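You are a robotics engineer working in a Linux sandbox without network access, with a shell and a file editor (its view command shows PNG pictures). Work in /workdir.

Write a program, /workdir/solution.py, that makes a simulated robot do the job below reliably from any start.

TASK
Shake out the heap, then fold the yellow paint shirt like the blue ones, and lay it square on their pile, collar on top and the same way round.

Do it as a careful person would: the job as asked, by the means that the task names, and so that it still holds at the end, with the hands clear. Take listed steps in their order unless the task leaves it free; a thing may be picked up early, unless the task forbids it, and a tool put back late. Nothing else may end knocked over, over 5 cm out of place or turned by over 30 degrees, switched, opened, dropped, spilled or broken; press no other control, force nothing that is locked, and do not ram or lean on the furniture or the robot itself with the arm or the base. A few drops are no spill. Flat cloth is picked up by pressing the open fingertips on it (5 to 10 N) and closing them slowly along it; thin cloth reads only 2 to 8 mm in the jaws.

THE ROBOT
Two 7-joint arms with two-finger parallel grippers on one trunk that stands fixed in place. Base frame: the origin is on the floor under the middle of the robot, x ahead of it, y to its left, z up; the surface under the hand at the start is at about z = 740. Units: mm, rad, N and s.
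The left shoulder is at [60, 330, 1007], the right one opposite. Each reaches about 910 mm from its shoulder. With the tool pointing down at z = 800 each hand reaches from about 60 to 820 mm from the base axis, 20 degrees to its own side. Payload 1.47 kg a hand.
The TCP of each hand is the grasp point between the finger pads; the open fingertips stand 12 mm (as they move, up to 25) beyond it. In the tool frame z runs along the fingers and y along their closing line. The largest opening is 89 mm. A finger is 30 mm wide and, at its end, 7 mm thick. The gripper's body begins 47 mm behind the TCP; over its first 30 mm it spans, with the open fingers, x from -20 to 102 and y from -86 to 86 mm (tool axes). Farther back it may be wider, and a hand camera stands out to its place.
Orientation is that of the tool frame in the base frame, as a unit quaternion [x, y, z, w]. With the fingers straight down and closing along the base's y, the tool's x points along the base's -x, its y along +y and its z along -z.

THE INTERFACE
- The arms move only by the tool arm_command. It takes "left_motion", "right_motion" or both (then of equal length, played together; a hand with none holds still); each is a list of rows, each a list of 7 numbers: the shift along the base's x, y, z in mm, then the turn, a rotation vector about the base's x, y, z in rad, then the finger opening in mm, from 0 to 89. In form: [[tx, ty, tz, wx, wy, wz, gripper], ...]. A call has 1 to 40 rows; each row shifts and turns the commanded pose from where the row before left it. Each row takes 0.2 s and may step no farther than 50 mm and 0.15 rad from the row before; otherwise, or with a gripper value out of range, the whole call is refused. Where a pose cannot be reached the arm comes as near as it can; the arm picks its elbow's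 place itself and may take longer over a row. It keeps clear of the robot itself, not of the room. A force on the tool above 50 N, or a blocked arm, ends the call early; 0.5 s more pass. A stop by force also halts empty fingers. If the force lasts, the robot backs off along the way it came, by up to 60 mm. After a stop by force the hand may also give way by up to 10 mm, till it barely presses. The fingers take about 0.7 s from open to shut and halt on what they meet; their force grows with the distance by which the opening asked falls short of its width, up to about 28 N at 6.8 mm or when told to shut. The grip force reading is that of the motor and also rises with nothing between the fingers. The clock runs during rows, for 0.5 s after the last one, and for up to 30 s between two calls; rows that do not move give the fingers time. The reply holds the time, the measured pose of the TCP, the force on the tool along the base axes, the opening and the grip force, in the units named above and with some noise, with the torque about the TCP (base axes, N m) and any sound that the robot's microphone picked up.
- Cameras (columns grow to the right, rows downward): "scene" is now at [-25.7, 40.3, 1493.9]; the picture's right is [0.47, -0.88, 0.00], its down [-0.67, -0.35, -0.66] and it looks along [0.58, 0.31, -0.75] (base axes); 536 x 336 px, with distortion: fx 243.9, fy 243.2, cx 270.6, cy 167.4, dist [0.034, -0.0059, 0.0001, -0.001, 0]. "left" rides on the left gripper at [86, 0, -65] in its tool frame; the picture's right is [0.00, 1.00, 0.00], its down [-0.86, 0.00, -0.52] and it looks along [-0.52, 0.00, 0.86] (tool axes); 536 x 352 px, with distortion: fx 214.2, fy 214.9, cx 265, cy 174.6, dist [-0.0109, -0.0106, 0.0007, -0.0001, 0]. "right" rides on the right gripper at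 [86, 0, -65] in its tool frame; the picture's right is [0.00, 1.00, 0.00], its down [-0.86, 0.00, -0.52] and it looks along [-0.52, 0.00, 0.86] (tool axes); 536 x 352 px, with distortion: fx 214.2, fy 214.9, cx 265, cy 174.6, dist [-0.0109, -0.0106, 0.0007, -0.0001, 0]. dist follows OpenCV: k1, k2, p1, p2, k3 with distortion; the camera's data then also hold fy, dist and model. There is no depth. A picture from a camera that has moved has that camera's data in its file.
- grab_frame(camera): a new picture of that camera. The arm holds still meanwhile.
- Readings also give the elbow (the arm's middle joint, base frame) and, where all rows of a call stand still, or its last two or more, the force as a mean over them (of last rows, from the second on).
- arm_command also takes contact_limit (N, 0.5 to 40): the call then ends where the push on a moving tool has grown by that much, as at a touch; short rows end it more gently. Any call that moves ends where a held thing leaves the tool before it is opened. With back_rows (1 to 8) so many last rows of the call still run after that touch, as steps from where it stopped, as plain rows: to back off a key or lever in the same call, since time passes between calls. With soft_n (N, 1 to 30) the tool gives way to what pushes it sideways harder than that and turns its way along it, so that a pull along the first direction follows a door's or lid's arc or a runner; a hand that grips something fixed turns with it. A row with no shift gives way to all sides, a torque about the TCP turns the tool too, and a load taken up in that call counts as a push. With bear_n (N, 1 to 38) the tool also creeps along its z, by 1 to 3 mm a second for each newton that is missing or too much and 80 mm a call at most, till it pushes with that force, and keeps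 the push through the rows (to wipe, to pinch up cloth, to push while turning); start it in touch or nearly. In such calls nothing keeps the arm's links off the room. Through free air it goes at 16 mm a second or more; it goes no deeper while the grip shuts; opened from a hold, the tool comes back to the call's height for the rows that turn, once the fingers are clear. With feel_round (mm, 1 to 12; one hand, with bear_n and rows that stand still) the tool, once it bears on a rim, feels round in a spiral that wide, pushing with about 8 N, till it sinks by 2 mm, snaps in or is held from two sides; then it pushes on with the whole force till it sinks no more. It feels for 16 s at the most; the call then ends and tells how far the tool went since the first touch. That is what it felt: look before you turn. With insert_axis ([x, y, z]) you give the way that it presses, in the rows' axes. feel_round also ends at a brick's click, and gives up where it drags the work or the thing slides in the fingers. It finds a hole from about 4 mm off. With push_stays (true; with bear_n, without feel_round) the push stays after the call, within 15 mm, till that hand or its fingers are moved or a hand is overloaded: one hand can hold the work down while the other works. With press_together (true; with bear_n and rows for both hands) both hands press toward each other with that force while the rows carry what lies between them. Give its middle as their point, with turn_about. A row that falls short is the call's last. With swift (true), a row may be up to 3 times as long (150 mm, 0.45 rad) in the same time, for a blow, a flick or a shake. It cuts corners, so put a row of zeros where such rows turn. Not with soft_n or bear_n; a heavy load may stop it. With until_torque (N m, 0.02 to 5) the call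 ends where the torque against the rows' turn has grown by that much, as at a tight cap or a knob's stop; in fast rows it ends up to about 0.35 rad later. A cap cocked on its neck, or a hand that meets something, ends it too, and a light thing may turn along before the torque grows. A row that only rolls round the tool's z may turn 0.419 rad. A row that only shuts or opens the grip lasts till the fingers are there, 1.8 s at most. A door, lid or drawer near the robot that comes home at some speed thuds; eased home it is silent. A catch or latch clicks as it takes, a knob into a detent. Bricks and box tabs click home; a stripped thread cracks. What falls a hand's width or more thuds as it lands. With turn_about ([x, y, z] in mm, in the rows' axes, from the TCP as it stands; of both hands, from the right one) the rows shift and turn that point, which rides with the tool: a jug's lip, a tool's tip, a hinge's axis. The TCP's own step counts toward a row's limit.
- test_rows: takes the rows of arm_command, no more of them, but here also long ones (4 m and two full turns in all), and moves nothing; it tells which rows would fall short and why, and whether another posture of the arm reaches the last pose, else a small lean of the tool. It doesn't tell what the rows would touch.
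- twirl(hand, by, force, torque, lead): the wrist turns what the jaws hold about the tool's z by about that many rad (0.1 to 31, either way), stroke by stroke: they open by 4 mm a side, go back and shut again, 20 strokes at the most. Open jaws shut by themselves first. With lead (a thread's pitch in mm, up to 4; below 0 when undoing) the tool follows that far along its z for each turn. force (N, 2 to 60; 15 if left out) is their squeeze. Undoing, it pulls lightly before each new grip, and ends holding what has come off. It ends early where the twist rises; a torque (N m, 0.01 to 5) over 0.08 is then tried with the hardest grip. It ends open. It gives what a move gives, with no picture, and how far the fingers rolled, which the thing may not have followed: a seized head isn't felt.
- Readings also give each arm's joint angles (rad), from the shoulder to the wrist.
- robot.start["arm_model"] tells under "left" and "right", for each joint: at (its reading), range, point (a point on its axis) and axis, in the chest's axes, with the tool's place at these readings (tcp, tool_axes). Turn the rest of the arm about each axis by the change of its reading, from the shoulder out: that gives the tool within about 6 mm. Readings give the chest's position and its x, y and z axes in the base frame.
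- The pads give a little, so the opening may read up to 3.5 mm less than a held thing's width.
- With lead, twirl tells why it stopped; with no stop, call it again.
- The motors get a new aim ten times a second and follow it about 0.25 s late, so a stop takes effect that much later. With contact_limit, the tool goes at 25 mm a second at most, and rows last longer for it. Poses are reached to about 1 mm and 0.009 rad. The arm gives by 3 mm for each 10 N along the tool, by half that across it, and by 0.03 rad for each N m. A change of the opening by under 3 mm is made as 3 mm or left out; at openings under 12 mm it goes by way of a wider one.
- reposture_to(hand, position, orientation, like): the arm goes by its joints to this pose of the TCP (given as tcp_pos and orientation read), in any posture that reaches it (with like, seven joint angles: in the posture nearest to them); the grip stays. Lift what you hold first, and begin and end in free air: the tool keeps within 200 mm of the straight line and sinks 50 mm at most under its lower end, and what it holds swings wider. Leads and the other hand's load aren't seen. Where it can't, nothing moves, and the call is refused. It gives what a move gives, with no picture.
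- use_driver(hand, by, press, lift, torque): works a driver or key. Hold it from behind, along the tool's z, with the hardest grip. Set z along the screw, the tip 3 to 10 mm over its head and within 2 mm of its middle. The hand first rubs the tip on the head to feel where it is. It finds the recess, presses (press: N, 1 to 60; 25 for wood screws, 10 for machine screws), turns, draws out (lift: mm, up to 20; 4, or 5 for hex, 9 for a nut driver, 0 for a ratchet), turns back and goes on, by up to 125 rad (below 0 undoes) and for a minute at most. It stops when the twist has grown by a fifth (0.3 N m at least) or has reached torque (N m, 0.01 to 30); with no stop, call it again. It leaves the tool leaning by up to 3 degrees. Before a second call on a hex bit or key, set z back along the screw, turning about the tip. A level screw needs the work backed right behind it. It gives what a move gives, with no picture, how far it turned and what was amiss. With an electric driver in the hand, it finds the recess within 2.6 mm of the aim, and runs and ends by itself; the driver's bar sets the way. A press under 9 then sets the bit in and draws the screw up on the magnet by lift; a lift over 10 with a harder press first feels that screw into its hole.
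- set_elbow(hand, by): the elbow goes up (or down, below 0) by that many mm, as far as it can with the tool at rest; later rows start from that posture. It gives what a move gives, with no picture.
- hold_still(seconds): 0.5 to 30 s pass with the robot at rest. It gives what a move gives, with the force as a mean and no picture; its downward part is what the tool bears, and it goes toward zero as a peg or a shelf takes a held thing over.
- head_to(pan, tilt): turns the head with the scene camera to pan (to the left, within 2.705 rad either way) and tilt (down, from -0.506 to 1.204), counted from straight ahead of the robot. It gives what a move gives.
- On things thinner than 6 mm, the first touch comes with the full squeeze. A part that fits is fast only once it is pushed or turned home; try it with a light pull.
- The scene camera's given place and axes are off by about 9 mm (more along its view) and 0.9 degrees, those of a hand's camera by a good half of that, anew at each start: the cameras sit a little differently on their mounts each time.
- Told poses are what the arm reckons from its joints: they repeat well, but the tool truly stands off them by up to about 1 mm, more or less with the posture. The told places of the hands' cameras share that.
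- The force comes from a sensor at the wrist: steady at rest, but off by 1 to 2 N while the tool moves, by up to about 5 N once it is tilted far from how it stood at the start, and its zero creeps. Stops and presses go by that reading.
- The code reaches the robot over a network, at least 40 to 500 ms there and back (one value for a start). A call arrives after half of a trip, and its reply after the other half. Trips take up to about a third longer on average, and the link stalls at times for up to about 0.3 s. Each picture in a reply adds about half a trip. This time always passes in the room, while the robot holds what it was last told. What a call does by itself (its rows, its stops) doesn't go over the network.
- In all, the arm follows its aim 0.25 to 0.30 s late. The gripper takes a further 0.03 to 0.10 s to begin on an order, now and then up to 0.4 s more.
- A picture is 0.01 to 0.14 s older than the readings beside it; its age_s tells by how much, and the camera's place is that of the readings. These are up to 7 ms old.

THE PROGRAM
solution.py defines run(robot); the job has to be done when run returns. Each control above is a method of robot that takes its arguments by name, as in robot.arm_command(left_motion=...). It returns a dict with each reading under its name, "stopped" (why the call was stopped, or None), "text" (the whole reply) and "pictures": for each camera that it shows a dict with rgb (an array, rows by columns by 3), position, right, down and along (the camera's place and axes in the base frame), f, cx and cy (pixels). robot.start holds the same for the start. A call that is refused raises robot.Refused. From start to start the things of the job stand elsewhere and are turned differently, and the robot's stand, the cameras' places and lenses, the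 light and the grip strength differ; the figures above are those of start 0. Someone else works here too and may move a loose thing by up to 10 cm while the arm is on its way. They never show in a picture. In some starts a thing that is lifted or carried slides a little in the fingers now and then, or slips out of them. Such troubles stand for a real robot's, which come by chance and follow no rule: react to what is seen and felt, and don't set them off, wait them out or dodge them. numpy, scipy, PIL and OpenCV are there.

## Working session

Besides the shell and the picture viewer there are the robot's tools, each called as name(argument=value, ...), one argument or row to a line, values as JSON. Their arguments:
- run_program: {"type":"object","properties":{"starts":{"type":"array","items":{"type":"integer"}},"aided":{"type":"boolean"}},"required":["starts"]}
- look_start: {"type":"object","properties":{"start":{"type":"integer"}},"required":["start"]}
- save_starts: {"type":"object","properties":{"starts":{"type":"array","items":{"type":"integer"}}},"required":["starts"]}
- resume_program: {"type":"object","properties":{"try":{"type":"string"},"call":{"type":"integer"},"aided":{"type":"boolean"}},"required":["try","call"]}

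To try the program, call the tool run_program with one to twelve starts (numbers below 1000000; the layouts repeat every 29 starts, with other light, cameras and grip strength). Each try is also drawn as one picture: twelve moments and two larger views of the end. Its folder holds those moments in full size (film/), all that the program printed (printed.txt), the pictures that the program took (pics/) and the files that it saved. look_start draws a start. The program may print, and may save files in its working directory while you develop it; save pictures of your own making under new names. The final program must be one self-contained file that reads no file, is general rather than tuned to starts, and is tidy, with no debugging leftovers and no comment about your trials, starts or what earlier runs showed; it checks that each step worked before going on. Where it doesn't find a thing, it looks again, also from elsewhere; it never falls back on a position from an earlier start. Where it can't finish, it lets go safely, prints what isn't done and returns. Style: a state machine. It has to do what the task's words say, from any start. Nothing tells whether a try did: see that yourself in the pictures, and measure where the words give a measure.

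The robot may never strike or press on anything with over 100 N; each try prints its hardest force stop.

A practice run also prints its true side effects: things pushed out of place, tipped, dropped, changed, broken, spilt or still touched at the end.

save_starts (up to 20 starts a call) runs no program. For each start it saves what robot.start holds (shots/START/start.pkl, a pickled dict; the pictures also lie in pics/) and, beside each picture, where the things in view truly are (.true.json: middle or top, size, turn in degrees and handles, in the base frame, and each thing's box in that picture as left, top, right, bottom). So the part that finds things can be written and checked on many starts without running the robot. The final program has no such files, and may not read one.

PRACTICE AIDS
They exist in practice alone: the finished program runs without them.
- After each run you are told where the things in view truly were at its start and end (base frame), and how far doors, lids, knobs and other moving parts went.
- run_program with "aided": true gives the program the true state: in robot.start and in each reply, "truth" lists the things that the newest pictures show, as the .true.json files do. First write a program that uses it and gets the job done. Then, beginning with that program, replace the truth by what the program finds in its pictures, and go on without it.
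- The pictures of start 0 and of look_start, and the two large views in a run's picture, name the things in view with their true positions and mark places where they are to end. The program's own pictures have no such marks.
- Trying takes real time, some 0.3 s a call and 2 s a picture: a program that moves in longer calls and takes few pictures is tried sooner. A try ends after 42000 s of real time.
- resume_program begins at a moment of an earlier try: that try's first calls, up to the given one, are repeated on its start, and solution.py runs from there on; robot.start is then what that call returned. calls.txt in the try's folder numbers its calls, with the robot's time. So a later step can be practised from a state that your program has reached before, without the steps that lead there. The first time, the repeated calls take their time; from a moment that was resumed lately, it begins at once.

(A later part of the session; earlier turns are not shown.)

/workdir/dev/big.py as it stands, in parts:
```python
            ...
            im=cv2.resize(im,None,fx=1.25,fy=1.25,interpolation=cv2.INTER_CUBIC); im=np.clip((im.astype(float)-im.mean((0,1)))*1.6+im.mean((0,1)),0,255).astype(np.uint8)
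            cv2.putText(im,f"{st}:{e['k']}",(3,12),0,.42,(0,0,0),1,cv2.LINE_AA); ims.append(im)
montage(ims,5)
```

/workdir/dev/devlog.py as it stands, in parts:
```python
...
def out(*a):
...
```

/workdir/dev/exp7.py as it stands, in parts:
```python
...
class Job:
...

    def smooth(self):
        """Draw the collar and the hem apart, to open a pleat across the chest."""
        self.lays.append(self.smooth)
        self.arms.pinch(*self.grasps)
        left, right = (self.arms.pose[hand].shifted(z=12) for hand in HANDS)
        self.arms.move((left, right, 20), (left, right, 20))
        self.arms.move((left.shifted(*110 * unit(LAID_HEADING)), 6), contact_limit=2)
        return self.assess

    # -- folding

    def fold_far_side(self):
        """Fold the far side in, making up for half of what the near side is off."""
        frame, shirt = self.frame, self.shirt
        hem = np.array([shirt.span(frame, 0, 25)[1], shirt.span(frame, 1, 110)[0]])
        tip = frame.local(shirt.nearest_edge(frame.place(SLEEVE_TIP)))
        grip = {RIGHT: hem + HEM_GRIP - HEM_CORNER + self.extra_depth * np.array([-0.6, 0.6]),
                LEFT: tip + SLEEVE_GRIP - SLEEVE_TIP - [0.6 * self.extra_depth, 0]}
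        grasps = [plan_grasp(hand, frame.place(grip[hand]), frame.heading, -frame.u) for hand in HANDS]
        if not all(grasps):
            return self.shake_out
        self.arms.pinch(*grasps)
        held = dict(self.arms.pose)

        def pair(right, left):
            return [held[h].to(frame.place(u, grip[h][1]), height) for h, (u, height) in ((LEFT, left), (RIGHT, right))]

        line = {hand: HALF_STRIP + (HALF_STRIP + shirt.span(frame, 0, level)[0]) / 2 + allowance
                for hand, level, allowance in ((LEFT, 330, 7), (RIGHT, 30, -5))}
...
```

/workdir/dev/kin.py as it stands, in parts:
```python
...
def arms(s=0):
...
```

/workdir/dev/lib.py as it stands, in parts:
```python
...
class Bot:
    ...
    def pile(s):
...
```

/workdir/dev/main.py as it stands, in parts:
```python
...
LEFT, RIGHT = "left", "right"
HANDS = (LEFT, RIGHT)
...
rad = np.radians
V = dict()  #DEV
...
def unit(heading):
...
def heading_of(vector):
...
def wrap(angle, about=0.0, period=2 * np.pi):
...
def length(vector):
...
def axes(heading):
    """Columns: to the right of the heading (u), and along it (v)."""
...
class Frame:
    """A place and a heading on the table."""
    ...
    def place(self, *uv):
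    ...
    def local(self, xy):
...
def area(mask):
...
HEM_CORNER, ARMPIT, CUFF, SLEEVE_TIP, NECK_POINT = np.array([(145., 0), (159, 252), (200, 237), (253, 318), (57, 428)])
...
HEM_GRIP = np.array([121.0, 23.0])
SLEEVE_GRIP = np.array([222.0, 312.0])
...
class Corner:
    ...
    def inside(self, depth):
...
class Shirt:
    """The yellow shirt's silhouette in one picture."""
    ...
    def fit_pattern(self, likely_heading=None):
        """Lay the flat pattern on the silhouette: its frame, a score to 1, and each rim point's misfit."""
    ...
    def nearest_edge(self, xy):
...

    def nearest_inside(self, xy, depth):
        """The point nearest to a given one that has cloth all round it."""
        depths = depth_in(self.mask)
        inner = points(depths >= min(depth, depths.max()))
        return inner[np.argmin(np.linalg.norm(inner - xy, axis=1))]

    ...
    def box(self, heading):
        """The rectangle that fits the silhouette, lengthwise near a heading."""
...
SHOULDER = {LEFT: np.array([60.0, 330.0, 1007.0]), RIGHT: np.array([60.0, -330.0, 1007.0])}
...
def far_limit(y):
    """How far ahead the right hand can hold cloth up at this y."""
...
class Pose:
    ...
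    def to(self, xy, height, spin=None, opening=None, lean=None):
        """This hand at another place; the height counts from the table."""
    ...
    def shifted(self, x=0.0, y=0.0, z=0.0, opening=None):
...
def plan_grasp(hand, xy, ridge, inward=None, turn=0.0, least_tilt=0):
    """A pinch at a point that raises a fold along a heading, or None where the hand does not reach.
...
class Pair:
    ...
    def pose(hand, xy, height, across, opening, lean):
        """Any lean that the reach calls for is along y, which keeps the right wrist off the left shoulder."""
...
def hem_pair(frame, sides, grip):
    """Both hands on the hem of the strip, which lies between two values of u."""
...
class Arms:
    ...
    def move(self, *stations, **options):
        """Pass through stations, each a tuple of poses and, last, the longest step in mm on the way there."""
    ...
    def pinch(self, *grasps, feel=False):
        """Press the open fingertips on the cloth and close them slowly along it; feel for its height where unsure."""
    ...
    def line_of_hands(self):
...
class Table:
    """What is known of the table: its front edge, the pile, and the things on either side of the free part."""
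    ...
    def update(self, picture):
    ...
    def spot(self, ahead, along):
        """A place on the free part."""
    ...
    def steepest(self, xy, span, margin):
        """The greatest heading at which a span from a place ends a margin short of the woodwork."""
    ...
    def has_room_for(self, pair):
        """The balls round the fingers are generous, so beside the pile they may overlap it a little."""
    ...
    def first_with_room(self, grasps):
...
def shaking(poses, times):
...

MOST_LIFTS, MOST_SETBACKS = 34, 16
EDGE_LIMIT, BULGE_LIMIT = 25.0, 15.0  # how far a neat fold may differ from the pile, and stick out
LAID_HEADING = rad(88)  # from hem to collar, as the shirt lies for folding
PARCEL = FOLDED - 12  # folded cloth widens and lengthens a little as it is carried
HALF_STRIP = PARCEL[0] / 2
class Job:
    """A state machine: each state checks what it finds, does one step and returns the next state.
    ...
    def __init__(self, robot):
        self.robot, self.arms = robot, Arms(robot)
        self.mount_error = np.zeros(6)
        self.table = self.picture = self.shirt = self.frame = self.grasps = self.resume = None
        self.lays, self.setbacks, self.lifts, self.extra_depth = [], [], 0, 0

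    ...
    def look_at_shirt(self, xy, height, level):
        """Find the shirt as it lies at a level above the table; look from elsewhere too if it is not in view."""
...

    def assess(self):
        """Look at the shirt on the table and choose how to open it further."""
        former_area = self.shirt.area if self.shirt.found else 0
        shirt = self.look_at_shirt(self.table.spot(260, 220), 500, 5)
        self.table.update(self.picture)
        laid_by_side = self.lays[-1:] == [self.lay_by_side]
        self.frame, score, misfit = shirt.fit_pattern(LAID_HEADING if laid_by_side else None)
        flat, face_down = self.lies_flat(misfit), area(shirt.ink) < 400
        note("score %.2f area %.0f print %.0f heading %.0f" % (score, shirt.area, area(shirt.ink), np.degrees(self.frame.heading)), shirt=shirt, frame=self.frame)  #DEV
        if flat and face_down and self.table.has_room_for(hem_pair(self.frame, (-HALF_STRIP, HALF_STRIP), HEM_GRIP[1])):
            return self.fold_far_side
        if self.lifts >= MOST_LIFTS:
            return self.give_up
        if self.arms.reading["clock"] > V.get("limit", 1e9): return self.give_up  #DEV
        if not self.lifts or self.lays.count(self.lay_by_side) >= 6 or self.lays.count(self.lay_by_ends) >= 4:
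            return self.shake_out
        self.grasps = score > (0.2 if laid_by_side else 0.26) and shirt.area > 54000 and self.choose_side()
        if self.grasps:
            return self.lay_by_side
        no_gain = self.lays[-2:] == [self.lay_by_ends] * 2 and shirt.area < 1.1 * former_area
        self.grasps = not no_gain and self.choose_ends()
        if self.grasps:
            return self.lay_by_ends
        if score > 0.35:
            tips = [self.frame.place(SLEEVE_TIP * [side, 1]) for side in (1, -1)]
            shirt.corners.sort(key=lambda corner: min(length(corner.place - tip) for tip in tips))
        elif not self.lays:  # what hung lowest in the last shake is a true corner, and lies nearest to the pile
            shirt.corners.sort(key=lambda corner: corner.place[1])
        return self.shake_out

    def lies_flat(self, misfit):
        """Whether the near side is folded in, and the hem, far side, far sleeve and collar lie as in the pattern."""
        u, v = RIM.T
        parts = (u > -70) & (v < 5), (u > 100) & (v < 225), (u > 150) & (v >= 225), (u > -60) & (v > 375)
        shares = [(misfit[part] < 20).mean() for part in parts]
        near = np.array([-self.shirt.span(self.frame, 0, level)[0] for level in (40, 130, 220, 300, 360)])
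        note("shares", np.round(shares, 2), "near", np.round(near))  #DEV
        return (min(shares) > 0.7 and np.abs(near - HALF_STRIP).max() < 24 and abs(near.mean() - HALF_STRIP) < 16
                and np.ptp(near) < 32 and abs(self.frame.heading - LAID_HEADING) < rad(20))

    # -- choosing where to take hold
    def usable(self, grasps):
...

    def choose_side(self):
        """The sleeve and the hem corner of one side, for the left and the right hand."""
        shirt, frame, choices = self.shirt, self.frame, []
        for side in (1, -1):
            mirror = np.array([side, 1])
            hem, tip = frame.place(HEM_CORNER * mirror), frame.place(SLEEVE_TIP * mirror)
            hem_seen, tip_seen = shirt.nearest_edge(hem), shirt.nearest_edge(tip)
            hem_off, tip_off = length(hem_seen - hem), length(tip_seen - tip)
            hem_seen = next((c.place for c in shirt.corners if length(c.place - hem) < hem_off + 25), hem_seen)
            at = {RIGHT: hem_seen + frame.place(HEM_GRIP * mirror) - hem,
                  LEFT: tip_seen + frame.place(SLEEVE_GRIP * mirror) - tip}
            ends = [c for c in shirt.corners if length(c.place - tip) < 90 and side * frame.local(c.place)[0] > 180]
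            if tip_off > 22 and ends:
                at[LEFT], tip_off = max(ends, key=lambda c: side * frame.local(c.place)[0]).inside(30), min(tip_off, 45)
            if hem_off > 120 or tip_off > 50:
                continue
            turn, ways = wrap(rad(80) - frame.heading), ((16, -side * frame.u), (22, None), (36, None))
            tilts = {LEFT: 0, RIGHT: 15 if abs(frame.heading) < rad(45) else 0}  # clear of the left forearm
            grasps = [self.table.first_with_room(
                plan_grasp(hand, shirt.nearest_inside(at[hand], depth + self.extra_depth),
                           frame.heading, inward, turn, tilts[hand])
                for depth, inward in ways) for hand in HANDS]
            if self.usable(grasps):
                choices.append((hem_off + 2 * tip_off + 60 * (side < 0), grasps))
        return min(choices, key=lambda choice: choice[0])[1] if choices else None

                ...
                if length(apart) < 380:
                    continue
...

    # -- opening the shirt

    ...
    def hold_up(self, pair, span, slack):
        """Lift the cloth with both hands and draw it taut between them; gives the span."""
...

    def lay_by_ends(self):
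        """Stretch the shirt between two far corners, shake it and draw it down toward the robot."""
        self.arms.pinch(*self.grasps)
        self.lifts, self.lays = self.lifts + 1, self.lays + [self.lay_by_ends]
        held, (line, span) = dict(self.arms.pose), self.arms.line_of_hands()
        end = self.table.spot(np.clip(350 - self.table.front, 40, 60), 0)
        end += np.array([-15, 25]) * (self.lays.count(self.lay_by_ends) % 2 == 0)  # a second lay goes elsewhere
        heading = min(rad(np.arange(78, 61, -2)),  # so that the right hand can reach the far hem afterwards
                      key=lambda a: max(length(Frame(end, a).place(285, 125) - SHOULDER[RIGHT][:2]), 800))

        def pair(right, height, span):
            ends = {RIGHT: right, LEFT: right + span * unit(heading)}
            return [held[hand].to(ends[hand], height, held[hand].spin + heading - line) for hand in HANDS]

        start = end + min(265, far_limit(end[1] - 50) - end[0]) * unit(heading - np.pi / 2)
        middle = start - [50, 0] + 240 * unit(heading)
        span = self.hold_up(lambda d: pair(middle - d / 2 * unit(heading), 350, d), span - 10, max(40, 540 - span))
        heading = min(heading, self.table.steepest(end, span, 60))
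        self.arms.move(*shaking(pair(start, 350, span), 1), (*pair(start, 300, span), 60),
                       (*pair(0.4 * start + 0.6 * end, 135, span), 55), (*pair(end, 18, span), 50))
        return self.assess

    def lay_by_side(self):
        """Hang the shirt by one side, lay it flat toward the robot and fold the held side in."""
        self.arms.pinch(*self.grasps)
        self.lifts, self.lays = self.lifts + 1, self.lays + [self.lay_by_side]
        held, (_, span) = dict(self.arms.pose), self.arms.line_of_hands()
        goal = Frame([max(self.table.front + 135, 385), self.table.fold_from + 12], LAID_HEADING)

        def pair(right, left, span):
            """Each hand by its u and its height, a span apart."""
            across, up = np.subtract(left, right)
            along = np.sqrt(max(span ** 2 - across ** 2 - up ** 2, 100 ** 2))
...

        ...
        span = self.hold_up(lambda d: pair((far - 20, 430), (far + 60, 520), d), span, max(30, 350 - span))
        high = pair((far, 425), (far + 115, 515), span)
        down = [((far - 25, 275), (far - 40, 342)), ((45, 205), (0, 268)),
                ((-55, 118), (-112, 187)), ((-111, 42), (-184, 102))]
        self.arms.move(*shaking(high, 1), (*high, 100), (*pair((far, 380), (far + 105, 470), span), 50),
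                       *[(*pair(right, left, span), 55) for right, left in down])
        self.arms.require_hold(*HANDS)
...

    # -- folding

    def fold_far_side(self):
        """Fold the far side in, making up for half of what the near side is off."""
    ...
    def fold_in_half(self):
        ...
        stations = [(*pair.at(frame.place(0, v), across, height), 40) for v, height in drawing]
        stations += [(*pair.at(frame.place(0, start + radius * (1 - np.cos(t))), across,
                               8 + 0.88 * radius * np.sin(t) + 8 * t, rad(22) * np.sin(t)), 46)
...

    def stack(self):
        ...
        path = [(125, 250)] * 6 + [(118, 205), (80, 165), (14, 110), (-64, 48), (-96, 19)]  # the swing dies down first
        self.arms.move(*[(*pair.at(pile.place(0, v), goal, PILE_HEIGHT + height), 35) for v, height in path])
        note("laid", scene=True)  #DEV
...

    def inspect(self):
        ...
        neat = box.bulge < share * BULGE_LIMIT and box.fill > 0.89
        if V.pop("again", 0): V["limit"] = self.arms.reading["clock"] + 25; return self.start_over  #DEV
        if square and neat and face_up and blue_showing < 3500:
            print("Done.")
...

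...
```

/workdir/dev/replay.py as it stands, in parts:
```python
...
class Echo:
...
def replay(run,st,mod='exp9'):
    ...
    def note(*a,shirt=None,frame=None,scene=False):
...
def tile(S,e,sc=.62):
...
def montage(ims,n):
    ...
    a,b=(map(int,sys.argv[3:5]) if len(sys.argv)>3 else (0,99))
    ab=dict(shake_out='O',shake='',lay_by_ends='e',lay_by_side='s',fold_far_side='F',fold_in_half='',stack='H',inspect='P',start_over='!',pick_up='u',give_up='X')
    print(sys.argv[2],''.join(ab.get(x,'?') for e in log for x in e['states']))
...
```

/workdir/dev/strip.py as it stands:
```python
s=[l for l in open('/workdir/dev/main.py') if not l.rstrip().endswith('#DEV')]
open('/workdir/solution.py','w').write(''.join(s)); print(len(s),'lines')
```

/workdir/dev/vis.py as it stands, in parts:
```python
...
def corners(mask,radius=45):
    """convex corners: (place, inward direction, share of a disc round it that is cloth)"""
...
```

View /workdir/dev/v.png

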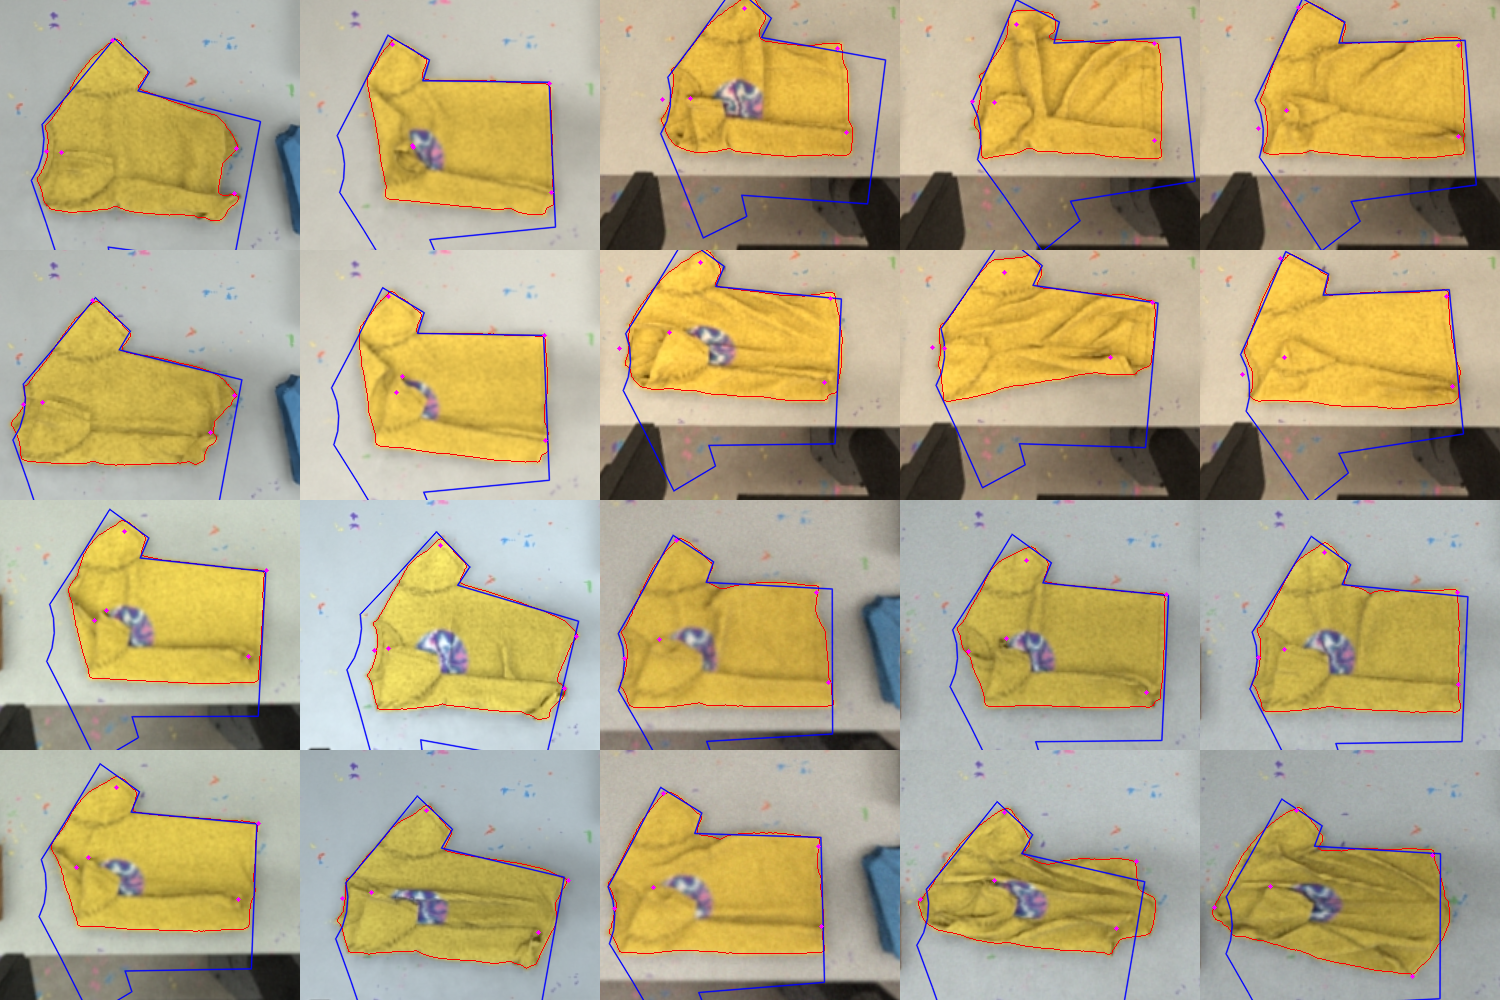

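```bash
cd /workdir
python - <<'EOF'
s=open('dev/main.py').read()
def rep(a,b,n=1):
    global s
    assert s.count(a)==n,(s.count(a),a)
    s=s.replace(a,b)
rep('''    def nearest_inside(self, xy, depth):''','''    def far_corners(self, frame):
        """The hem corner and the sleeve's end on the far side of a shirt that lies along a frame."""
        u, v = frame.local(self.edge).T
        hem = np.argmax(u - 1.5 * v)
        return self.edge[hem], self.edge[np.argmax(u + 0.3 * v - 1000 * (v < v[hem] + 180))]

    def nearest_inside(self, xy, depth):''')
a=s.index('    def assess(self):'); b=s.index('    def lies_flat(self')
s=s[:a]+'''    def assess(self):
        """Look at the shirt on the table and choose how to go on."""
        former_area = self.shirt.area if self.shirt.found else 0
        shirt = self.look_at_shirt(self.table.spot(260, 220), 500, 5)
        self.table.update(self.picture)
        last = self.lays[-1] if self.lays else None
        laid = last in (self.lay_by_side, self.smooth)
        self.frame, score, misfit = shirt.fit_pattern(LAID_HEADING if laid else None)
        flat, face_down = self.lies_flat(misfit), area(shirt.ink) < 400
        note("score %.2f area %.0f print %.0f heading %.0f" % (score, shirt.area, area(shirt.ink), np.degrees(self.frame.heading)), "FLAT" * bool(flat), shirt=shirt, frame=self.frame)  #DEV
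        if self.lays.count(self.lay_by_side) < V.get("flips", 0): flat = False; face_down = face_down and not self.lies_flat(misfit)  #DEV
        if flat and face_down and self.table.has_room_for(hem_pair(self.frame, (-HALF_STRIP, HALF_STRIP), HEM_GRIP[1])):
            return self.fold_far_side
        if self.lifts >= MOST_LIFTS:
            return self.give_up
        if self.arms.reading["clock"] > V.get("limit", 1e9): return self.give_up  #DEV
        if not self.lifts or self.lays.count(self.lay_by_ends) >= 4:
            return self.shake_out
        in_place = laid and shirt.area > 70000 and abs(self.frame.heading - LAID_HEADING) < rad(30)
        self.grasps = in_place and self.choose_far_side()
        pleated = length(np.subtract(*shirt.far_corners(self.frame))) < length(SLEEVE_TIP - HEM_CORNER) - 12
        if self.grasps and face_down and pleated and last != self.smooth:
            return self.smooth
        if self.lays.count(self.lay_by_side) >= 8:
            return self.shake_out
        self.grasps = self.grasps or score > 0.26 and shirt.area > 54000 and self.choose_side()
        if self.grasps:
            return self.lay_by_side
        return self.open_further(score, former_area)

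    def open_further(self, score, former_area):
        """Choose the next hold on a shirt that shows no whole side within reach."""
        shirt, tips = self.shirt, [self.frame.place(SLEEVE_TIP * [side, 1]) for side in (1, -1)]
        from_sleeve = {corner: min(length(corner.place - tip) for tip in tips) for corner in shirt.corners}
        no_gain = self.lays[-2:] == [self.lay_by_ends] * 2 and shirt.area < 1.1 * former_area
        self.grasps = (score > 0.4 and self.choose_ends([corner for corner in shirt.corners if from_sleeve[corner] < 90])
                       or self.lays[-1:] == [self.lay_by_ends] and self.choose_neighbours()
                       or not no_gain and self.choose_ends(shirt.corners[:7]))
        if self.grasps:
            return self.lay_by_ends
        if score > 0.35:
            shirt.corners.sort(key=from_sleeve.get)
        elif not self.lays:  # what hung lowest in the last shake is a true corner, and lies nearest to the pile
            shirt.corners.sort(key=lambda corner: corner.place[1])
        return self.shake_out

'''+s[b:]
a=s.index('    def choose_side(self):'); b=s.index('    # -- opening the shirt')
s=s[:a]+'''    def side_grasps(self, side, hem, tip):
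        """Pinches for the left hand beside a sleeve's tip and for the right beside a hem corner, if both have room."""
        frame, mirror = self.frame, np.array([side, 1])
        at = {LEFT: tip + axes(frame.heading) @ ((SLEEVE_GRIP - SLEEVE_TIP) * mirror),
              RIGHT: hem + axes(frame.heading) @ ((HEM_GRIP - HEM_CORNER) * mirror)}
        turn, ways = wrap(rad(80) - frame.heading), ((16, -side * frame.u), (22, None), (36, None))
        tilts = {LEFT: 0, RIGHT: 15 if abs(frame.heading) < rad(45) else 0}  # clear of the left forearm
        grasps = [self.table.first_with_room(
            plan_grasp(hand, self.shirt.nearest_inside(at[hand], depth + self.extra_depth),
                       frame.heading, inward, turn, tilts[hand])
            for depth, inward in ways) for hand in HANDS]
        return grasps if self.usable(grasps) else None

    def choose_far_side(self):
        return self.side_grasps(1, *self.shirt.far_corners(self.frame))

    def choose_side(self):
        """The sleeve and the hem corner of whichever side lies most like the pattern."""
        shirt, frame, choices = self.shirt, self.frame, []
        for side in (1, -1):
            hem, tip = frame.place(HEM_CORNER * [side, 1]), frame.place(SLEEVE_TIP * [side, 1])
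            hem_seen, tip_seen = shirt.nearest_edge(hem), shirt.nearest_edge(tip)
            hem_off, tip_off = length(hem_seen - hem), length(tip_seen - tip)
            hem_seen = next((c.place for c in shirt.corners if length(c.place - hem) < hem_off + 25), hem_seen)
            ends = [c for c in shirt.corners if length(c.place - tip) < 90 and side * frame.local(c.place)[0] > 180]
            if tip_off > 22 and ends:
                end = max(ends, key=lambda c: side * frame.local(c.place)[0])
                tip_seen, tip_off = end.inside(30) + 30 * side * frame.u, min(tip_off, 45)
            grasps = hem_off <= 120 and tip_off <= 50 and self.side_grasps(side, hem_seen, tip_seen)
            if grasps:
                choices.append((hem_off + 2 * tip_off + 60 * (side < 0), grasps))
        return min(choices, key=lambda choice: choice[0])[1] if choices else None

    def choose_corner(self, hand, corner, turn=0.0, least_tilt=0):
        return self.table.first_with_room(
            plan_grasp(hand, corner.inside(depth + self.extra_depth), heading_of(corner.inward), None, turn, least_tilt)
            for depth in (22, 38))

    def best_pair(self, pairs):
        """Pinches on the best of some pairs of corners, each given with a merit; sharp corners count for more."""
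        choices = []
        for left, right, merit in pairs:
            turn = wrap(rad(75) - heading_of(left.place - right.place))
            grasps = [self.choose_corner(LEFT, left, turn), self.choose_corner(RIGHT, right, turn, 15 * (turn > rad(45)))]
            if self.usable(grasps):
                choices.append((merit - 300 * (left.bluntness + right.bluntness) - 30 * abs(turn), grasps))
        return max(choices, key=lambda choice: choice[0])[1] if choices else None

    def choose_ends(self, corners):
        """The two corners that lie farthest apart."""
        pairs = [(left, right, length(left.place - right.place)) for left in corners for right in corners]
        return self.best_pair(pair for pair in pairs if pair[2] > 380)

    def choose_neighbours(self):
        """Laid by opposite corners, the shirt lies doubled: keep the right hand's corner, and take one that hung down."""
        hung = {corner: self.laid_line.local(corner.place)[0] for corner in self.shirt.corners}
        kept = [corner for corner in hung if length(corner.place - self.laid_line.origin) < 70]
        return self.best_pair((left, right, 0.3 * hung[left]) for left in hung for right in kept
                              if hung[left] > 130 and left.bluntness < 0.38)

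'''+s[b:]
a=s.index('    def lay_by_ends(self):'); b=s.index('    def lay_by_side(self):')
s=s[:a]+'''    def lay_by_ends(self):
        """Stretch the shirt between two corners, shake it and draw it down toward the robot."""
        self.arms.pinch(*self.grasps)
        self.lifts, self.lays = self.lifts + 1, self.lays + [self.lay_by_ends]
        held, (line, span) = dict(self.arms.pose), self.arms.line_of_hands()
        end = self.table.spot(np.clip(350 - self.table.front, 40, 60), 0)
        end += np.array([-15, 25]) * (self.lays.count(self.lay_by_ends) % 2 == 0)  # a second lay goes elsewhere
        heading = min(rad(np.arange(78, 61, -2)),  # so that the right hand can reach the far hem afterwards
                      key=lambda a: max(length(Frame(end, a).place(285, 125) - SHOULDER[RIGHT][:2]), 800))

        def pair(right, height, span, rise=0.0):
            """Both hands, a span apart; a rise lifts them, and takes the left one higher and farther out."""
            left = Frame(right, heading).place(0.7 * rise, np.sqrt(max(span ** 2 - 0.85 * rise ** 2, 150 ** 2)))
            return [held[hand].to(xy, height + share * rise, held[hand].spin + heading - line)
                    for hand, xy, share in ((LEFT, left, 1.05), (RIGHT, right, 0.45))]

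        def start_for(end, way):
            return end + min(265, far_limit(end[1] - 50) - end[0]) * unit(way)

        start, rise = start_for(end, heading - np.pi / 2), 0
        span = self.hold_up(lambda d: pair(start - [50, 0] + min(240 - d / 2, 45) * unit(heading), 350, d),
                            span - 10, max(40, 540 - span))
        if span < 380:  # held by a short edge, it hangs lower and spreads wider than the hands
            end, heading, rise = np.array([end[0], self.table.spread_from + 90]), rad(90), 155
            start = start_for(end, rad(-20))
        heading = min(heading, self.table.steepest(end, span, 60))
        self.laid_line = Frame(end, heading)
        self.arms.move(*shaking(pair(start, 350, span, rise), 1), (*pair(start, 300, span, rise), 60),
                       (*pair(0.4 * start + 0.6 * end, 135, span, rise / 3), 55), (*pair(end, 18, span), 50))
        return self.assess

'''+s[b:]
rep('''        high = pair((far, 425), (far + 115, 515), span)
''','''        sag = SAG
        if "sags" in V: sag = V["sags"][self.lifts % len(V["sags"])]; note("sag", sag)  #DEV
        high = pair((far, 425), (far + 115, 515), span - sag)
''')
rep('''(*pair((far, 380), (far + 105, 470), span), 50),
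                       *[(*pair(right, left, span), 55) for right, left in down])''','''(*pair((far, 380), (far + 105, 470), span - sag), 50),
                       *[(*pair(*hands, span - share * sag), 55) for hands, share in zip(down, (1, 0.7, 0.3, 0))])''')
rep('''LAID_HEADING = rad(88)''','''SAG = 30.0  # a slack top edge spreads the lower one
LAID_HEADING = rad(88)''')
rep('''    # -- folding

''','''    def smooth(self):
        """Lift the far side a little, draw it out to its length and lay it back, to open pleats across the body."""
        levels = np.array([40, 130, 220, 300])
        near = [self.shirt.span(self.frame, 0, level)[0] for level in levels]
        slope, shift = np.polyfit(levels, near, 1)
        frame = Frame(self.frame.place(shift + HALF_STRIP, 0), self.frame.heading - np.arctan(slope))
        hem = self.shirt.span(frame, 1, 25 - HALF_STRIP)[0]
        self.arms.pinch(*self.grasps)
        self.lays.append(self.smooth)
        left, right = self.arms.pose[LEFT], self.arms.pose[RIGHT]
        (left_u, _), (right_u, right_v) = frame.local([left.tip[:2], right.tip[:2]])
        right_v = np.clip(hem + HEM_GRIP[1] + 10, right_v - 35, right_v)

        def pair(span, out, height):
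            along = np.sqrt(max(span ** 2 - (left_u - right_u) ** 2, 150 ** 2))
            return (left.to(frame.place(left_u + out, right_v + along), height),
                    right.to(frame.place(right_u + out, right_v), height))

        self.arms.move((left.shifted(z=30), right.shifted(z=30), 40), (*pair(max(self.arms.line_of_hands()[1], 280), -28, 85), 24))
        self.arms.move((*pair(355, -28, 85), 6), contact_limit=2)
        span = self.arms.line_of_hands()[1] - 20
        note("span", span + 12)  #DEV
        self.arms.move((*pair(span, -6, 45), 30), (*pair(span, 6, 14), 24))
        return self.assess

    # -- folding

''')
rep('''self.frame = self.grasps = self.resume = None''','''self.frame = self.laid_line = self.grasps = self.resume = None''')
rep('MOST_LIFTS, MOST_SETBACKS = 34, 16','MOST_LIFTS, MOST_SETBACKS = 44, 16')
rep('''        stations += [(*pair.at(frame.place(0, start + radius''','''        stations += [(*pair.at(frame.place(-2 * t, start + radius''')
rep('''        self.arms.move(*[(*pair.at(pile.place(0, v), goal''','''        shift = 7 - (box.length - PARCEL[1]) / 2
        self.arms.move(*[(*pair.at(pile.place(0, v + shift), goal''')
rep('''        if V.pop("again", 0): V["limit"] = self.arms.reading["clock"] + 25; return self.start_over  #DEV
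''','''        note("verdict", square and neat and face_up and blue_showing < 3500)  #DEV
        if V.get("again"): return self.start_over  #DEV
''')
open('dev/main.py','w').write(s)
EOF
cat > dev/redo.py <<'EOF'
"""What the present assess would choose on the pictures of run 016."""
from replay import *
import main as N
ims=[]; want=sys.argv[1]
for st in map(int,sys.argv[2:]):
    S,J,log=replay('016',st); prev=50000
    for e in log:
        if e.get('frame') is None: continue
        old=e['states'][0] if e['states'] else ''; last=e['lays'][-1:] 
        if last==[want] and (want=='lay_by_side' or old!='lay_by_side') and (want!='lay_by_ends' or e['lays'][-2:-1]!=[want]):
            K=N.Job.__new__(N.Job); K.table=N.Table(J.table.front); vars(K.table).update(vars(J.table)); K.table.update=lambda p:None; K.extra_depth=0; K.lifts=3; K.arms=J.arms; J.arms.reading['clock']=0
            K.lays=[getattr(K,l) for l in e['lays']]; K.shirt=N.Shirt(e['pic']); K.picture=e['pic']; K.look_at_shirt=lambda *a:K.shirt
            end=K.table.spot(np.clip(350-K.table.front,40,60),0)+np.array([-15,25])*(e['lays'].count('lay_by_ends')%2==0)
            K.laid_line=N.Frame(end,min(N.rad(np.arange(78,61,-2)),key=lambda a:max(N.length(N.Frame(end,a).place(285,125)-N.SHOULDER['right'][:2]),800)))
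            K.grasps=None; nxt=K.assess()
            if want=='lay_by_side' and nxt.__name__ in(old,) and N.area(K.shirt.ink)>400 or old=='fold_far_side': continue
            ims.append(tile(N,dict(e,k=f"{st}:{e['k']}",shirt=K.shirt,frame=K.frame,states=[nxt.__name__],grasps=[(g.pose.hand,g.pose.tip[:2]+g.sweep*23) for g in K.grasps or []])))
montage(ims,7)
EOF
cd dev; python redo.py lay_by_ends 116 120 127 130 135 144
```

```text
(no output)
```

View /workdir/dev/v.png

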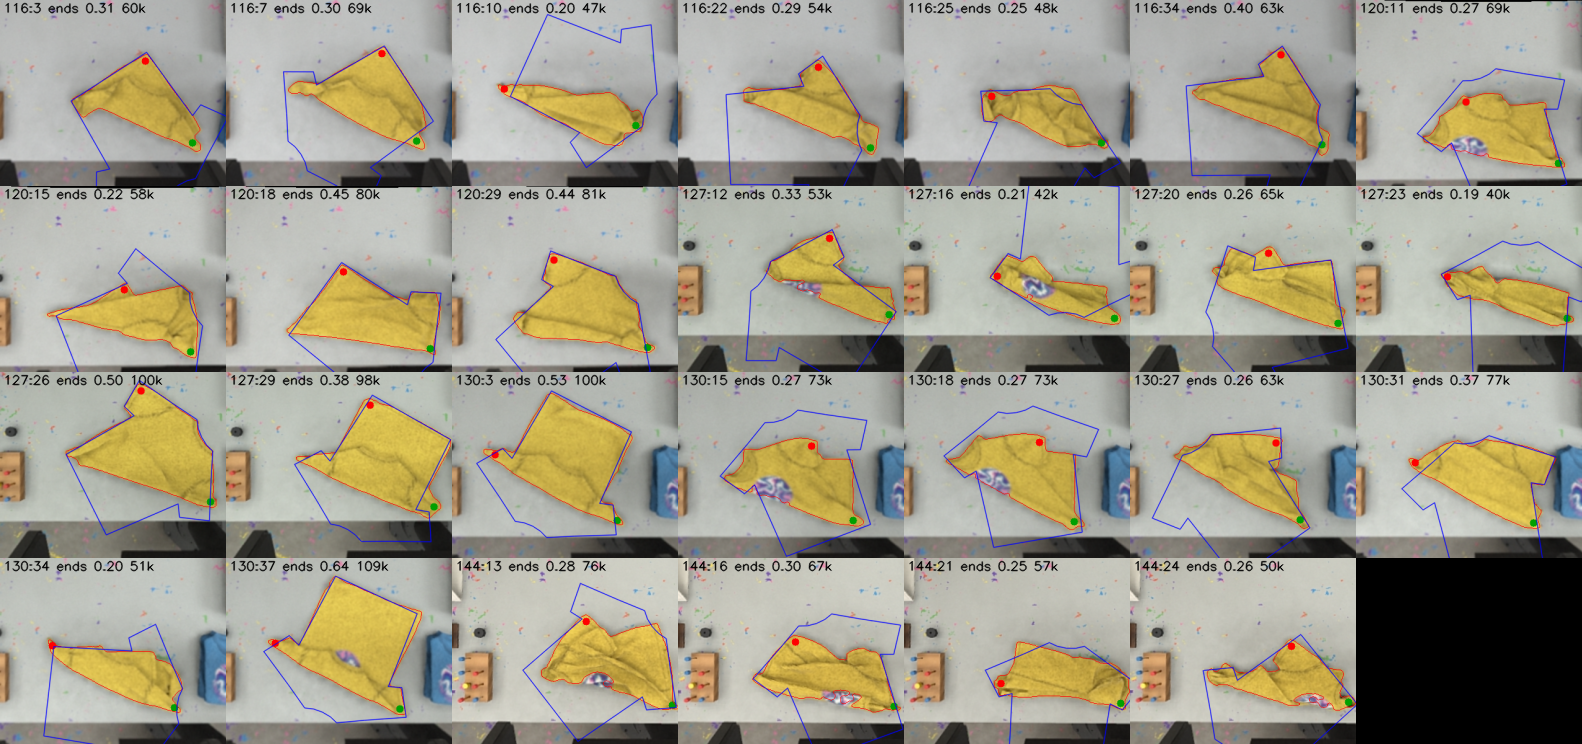

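```bash
cd /workdir; ls; ls dev | head -80; wc -l solution.py dev/main.py; cat dev/variants.py
```

```text
dev
pics
runs
shots
solution.py
start0
__pycache__
a.py
big.py
cal.py
devlog.py
dry.py
dry2.py
ends.py
endv.py
exp3.py
exp4.py
exp5.py
exp6.py
exp7.py
exp8.py
exp9.py
fin.py
fit.py
fittest.py
flapstat.py
flatv.py
gates.py
geo.py
hang.py
kin.py
lib.py
m_left_0.png
m_left_12.png
m_left_24.png
m_right_0.png
m_right_12.png
m_right_24.png
m_scene_0.png
m_scene_12.png
m_scene_24.png
main.py
mont.py
one.py
pertest.py
pick.py
pileview.py
pl2.py
pleat.py
post.py
redo.py
rej.py
rejv.py
replay.py
room.py
short.py
sides.py
slip.py
sol016.py
stagev.py
stereo.py
strip.py
synth.py
tops.py
trail.py
v.png
v1.png
v2.png
variants.py
vis.py
why.py
why2.py
  1138 solution.py
  1235 dev/main.py
  2373 total
def choose(s,V,robot): pass
```

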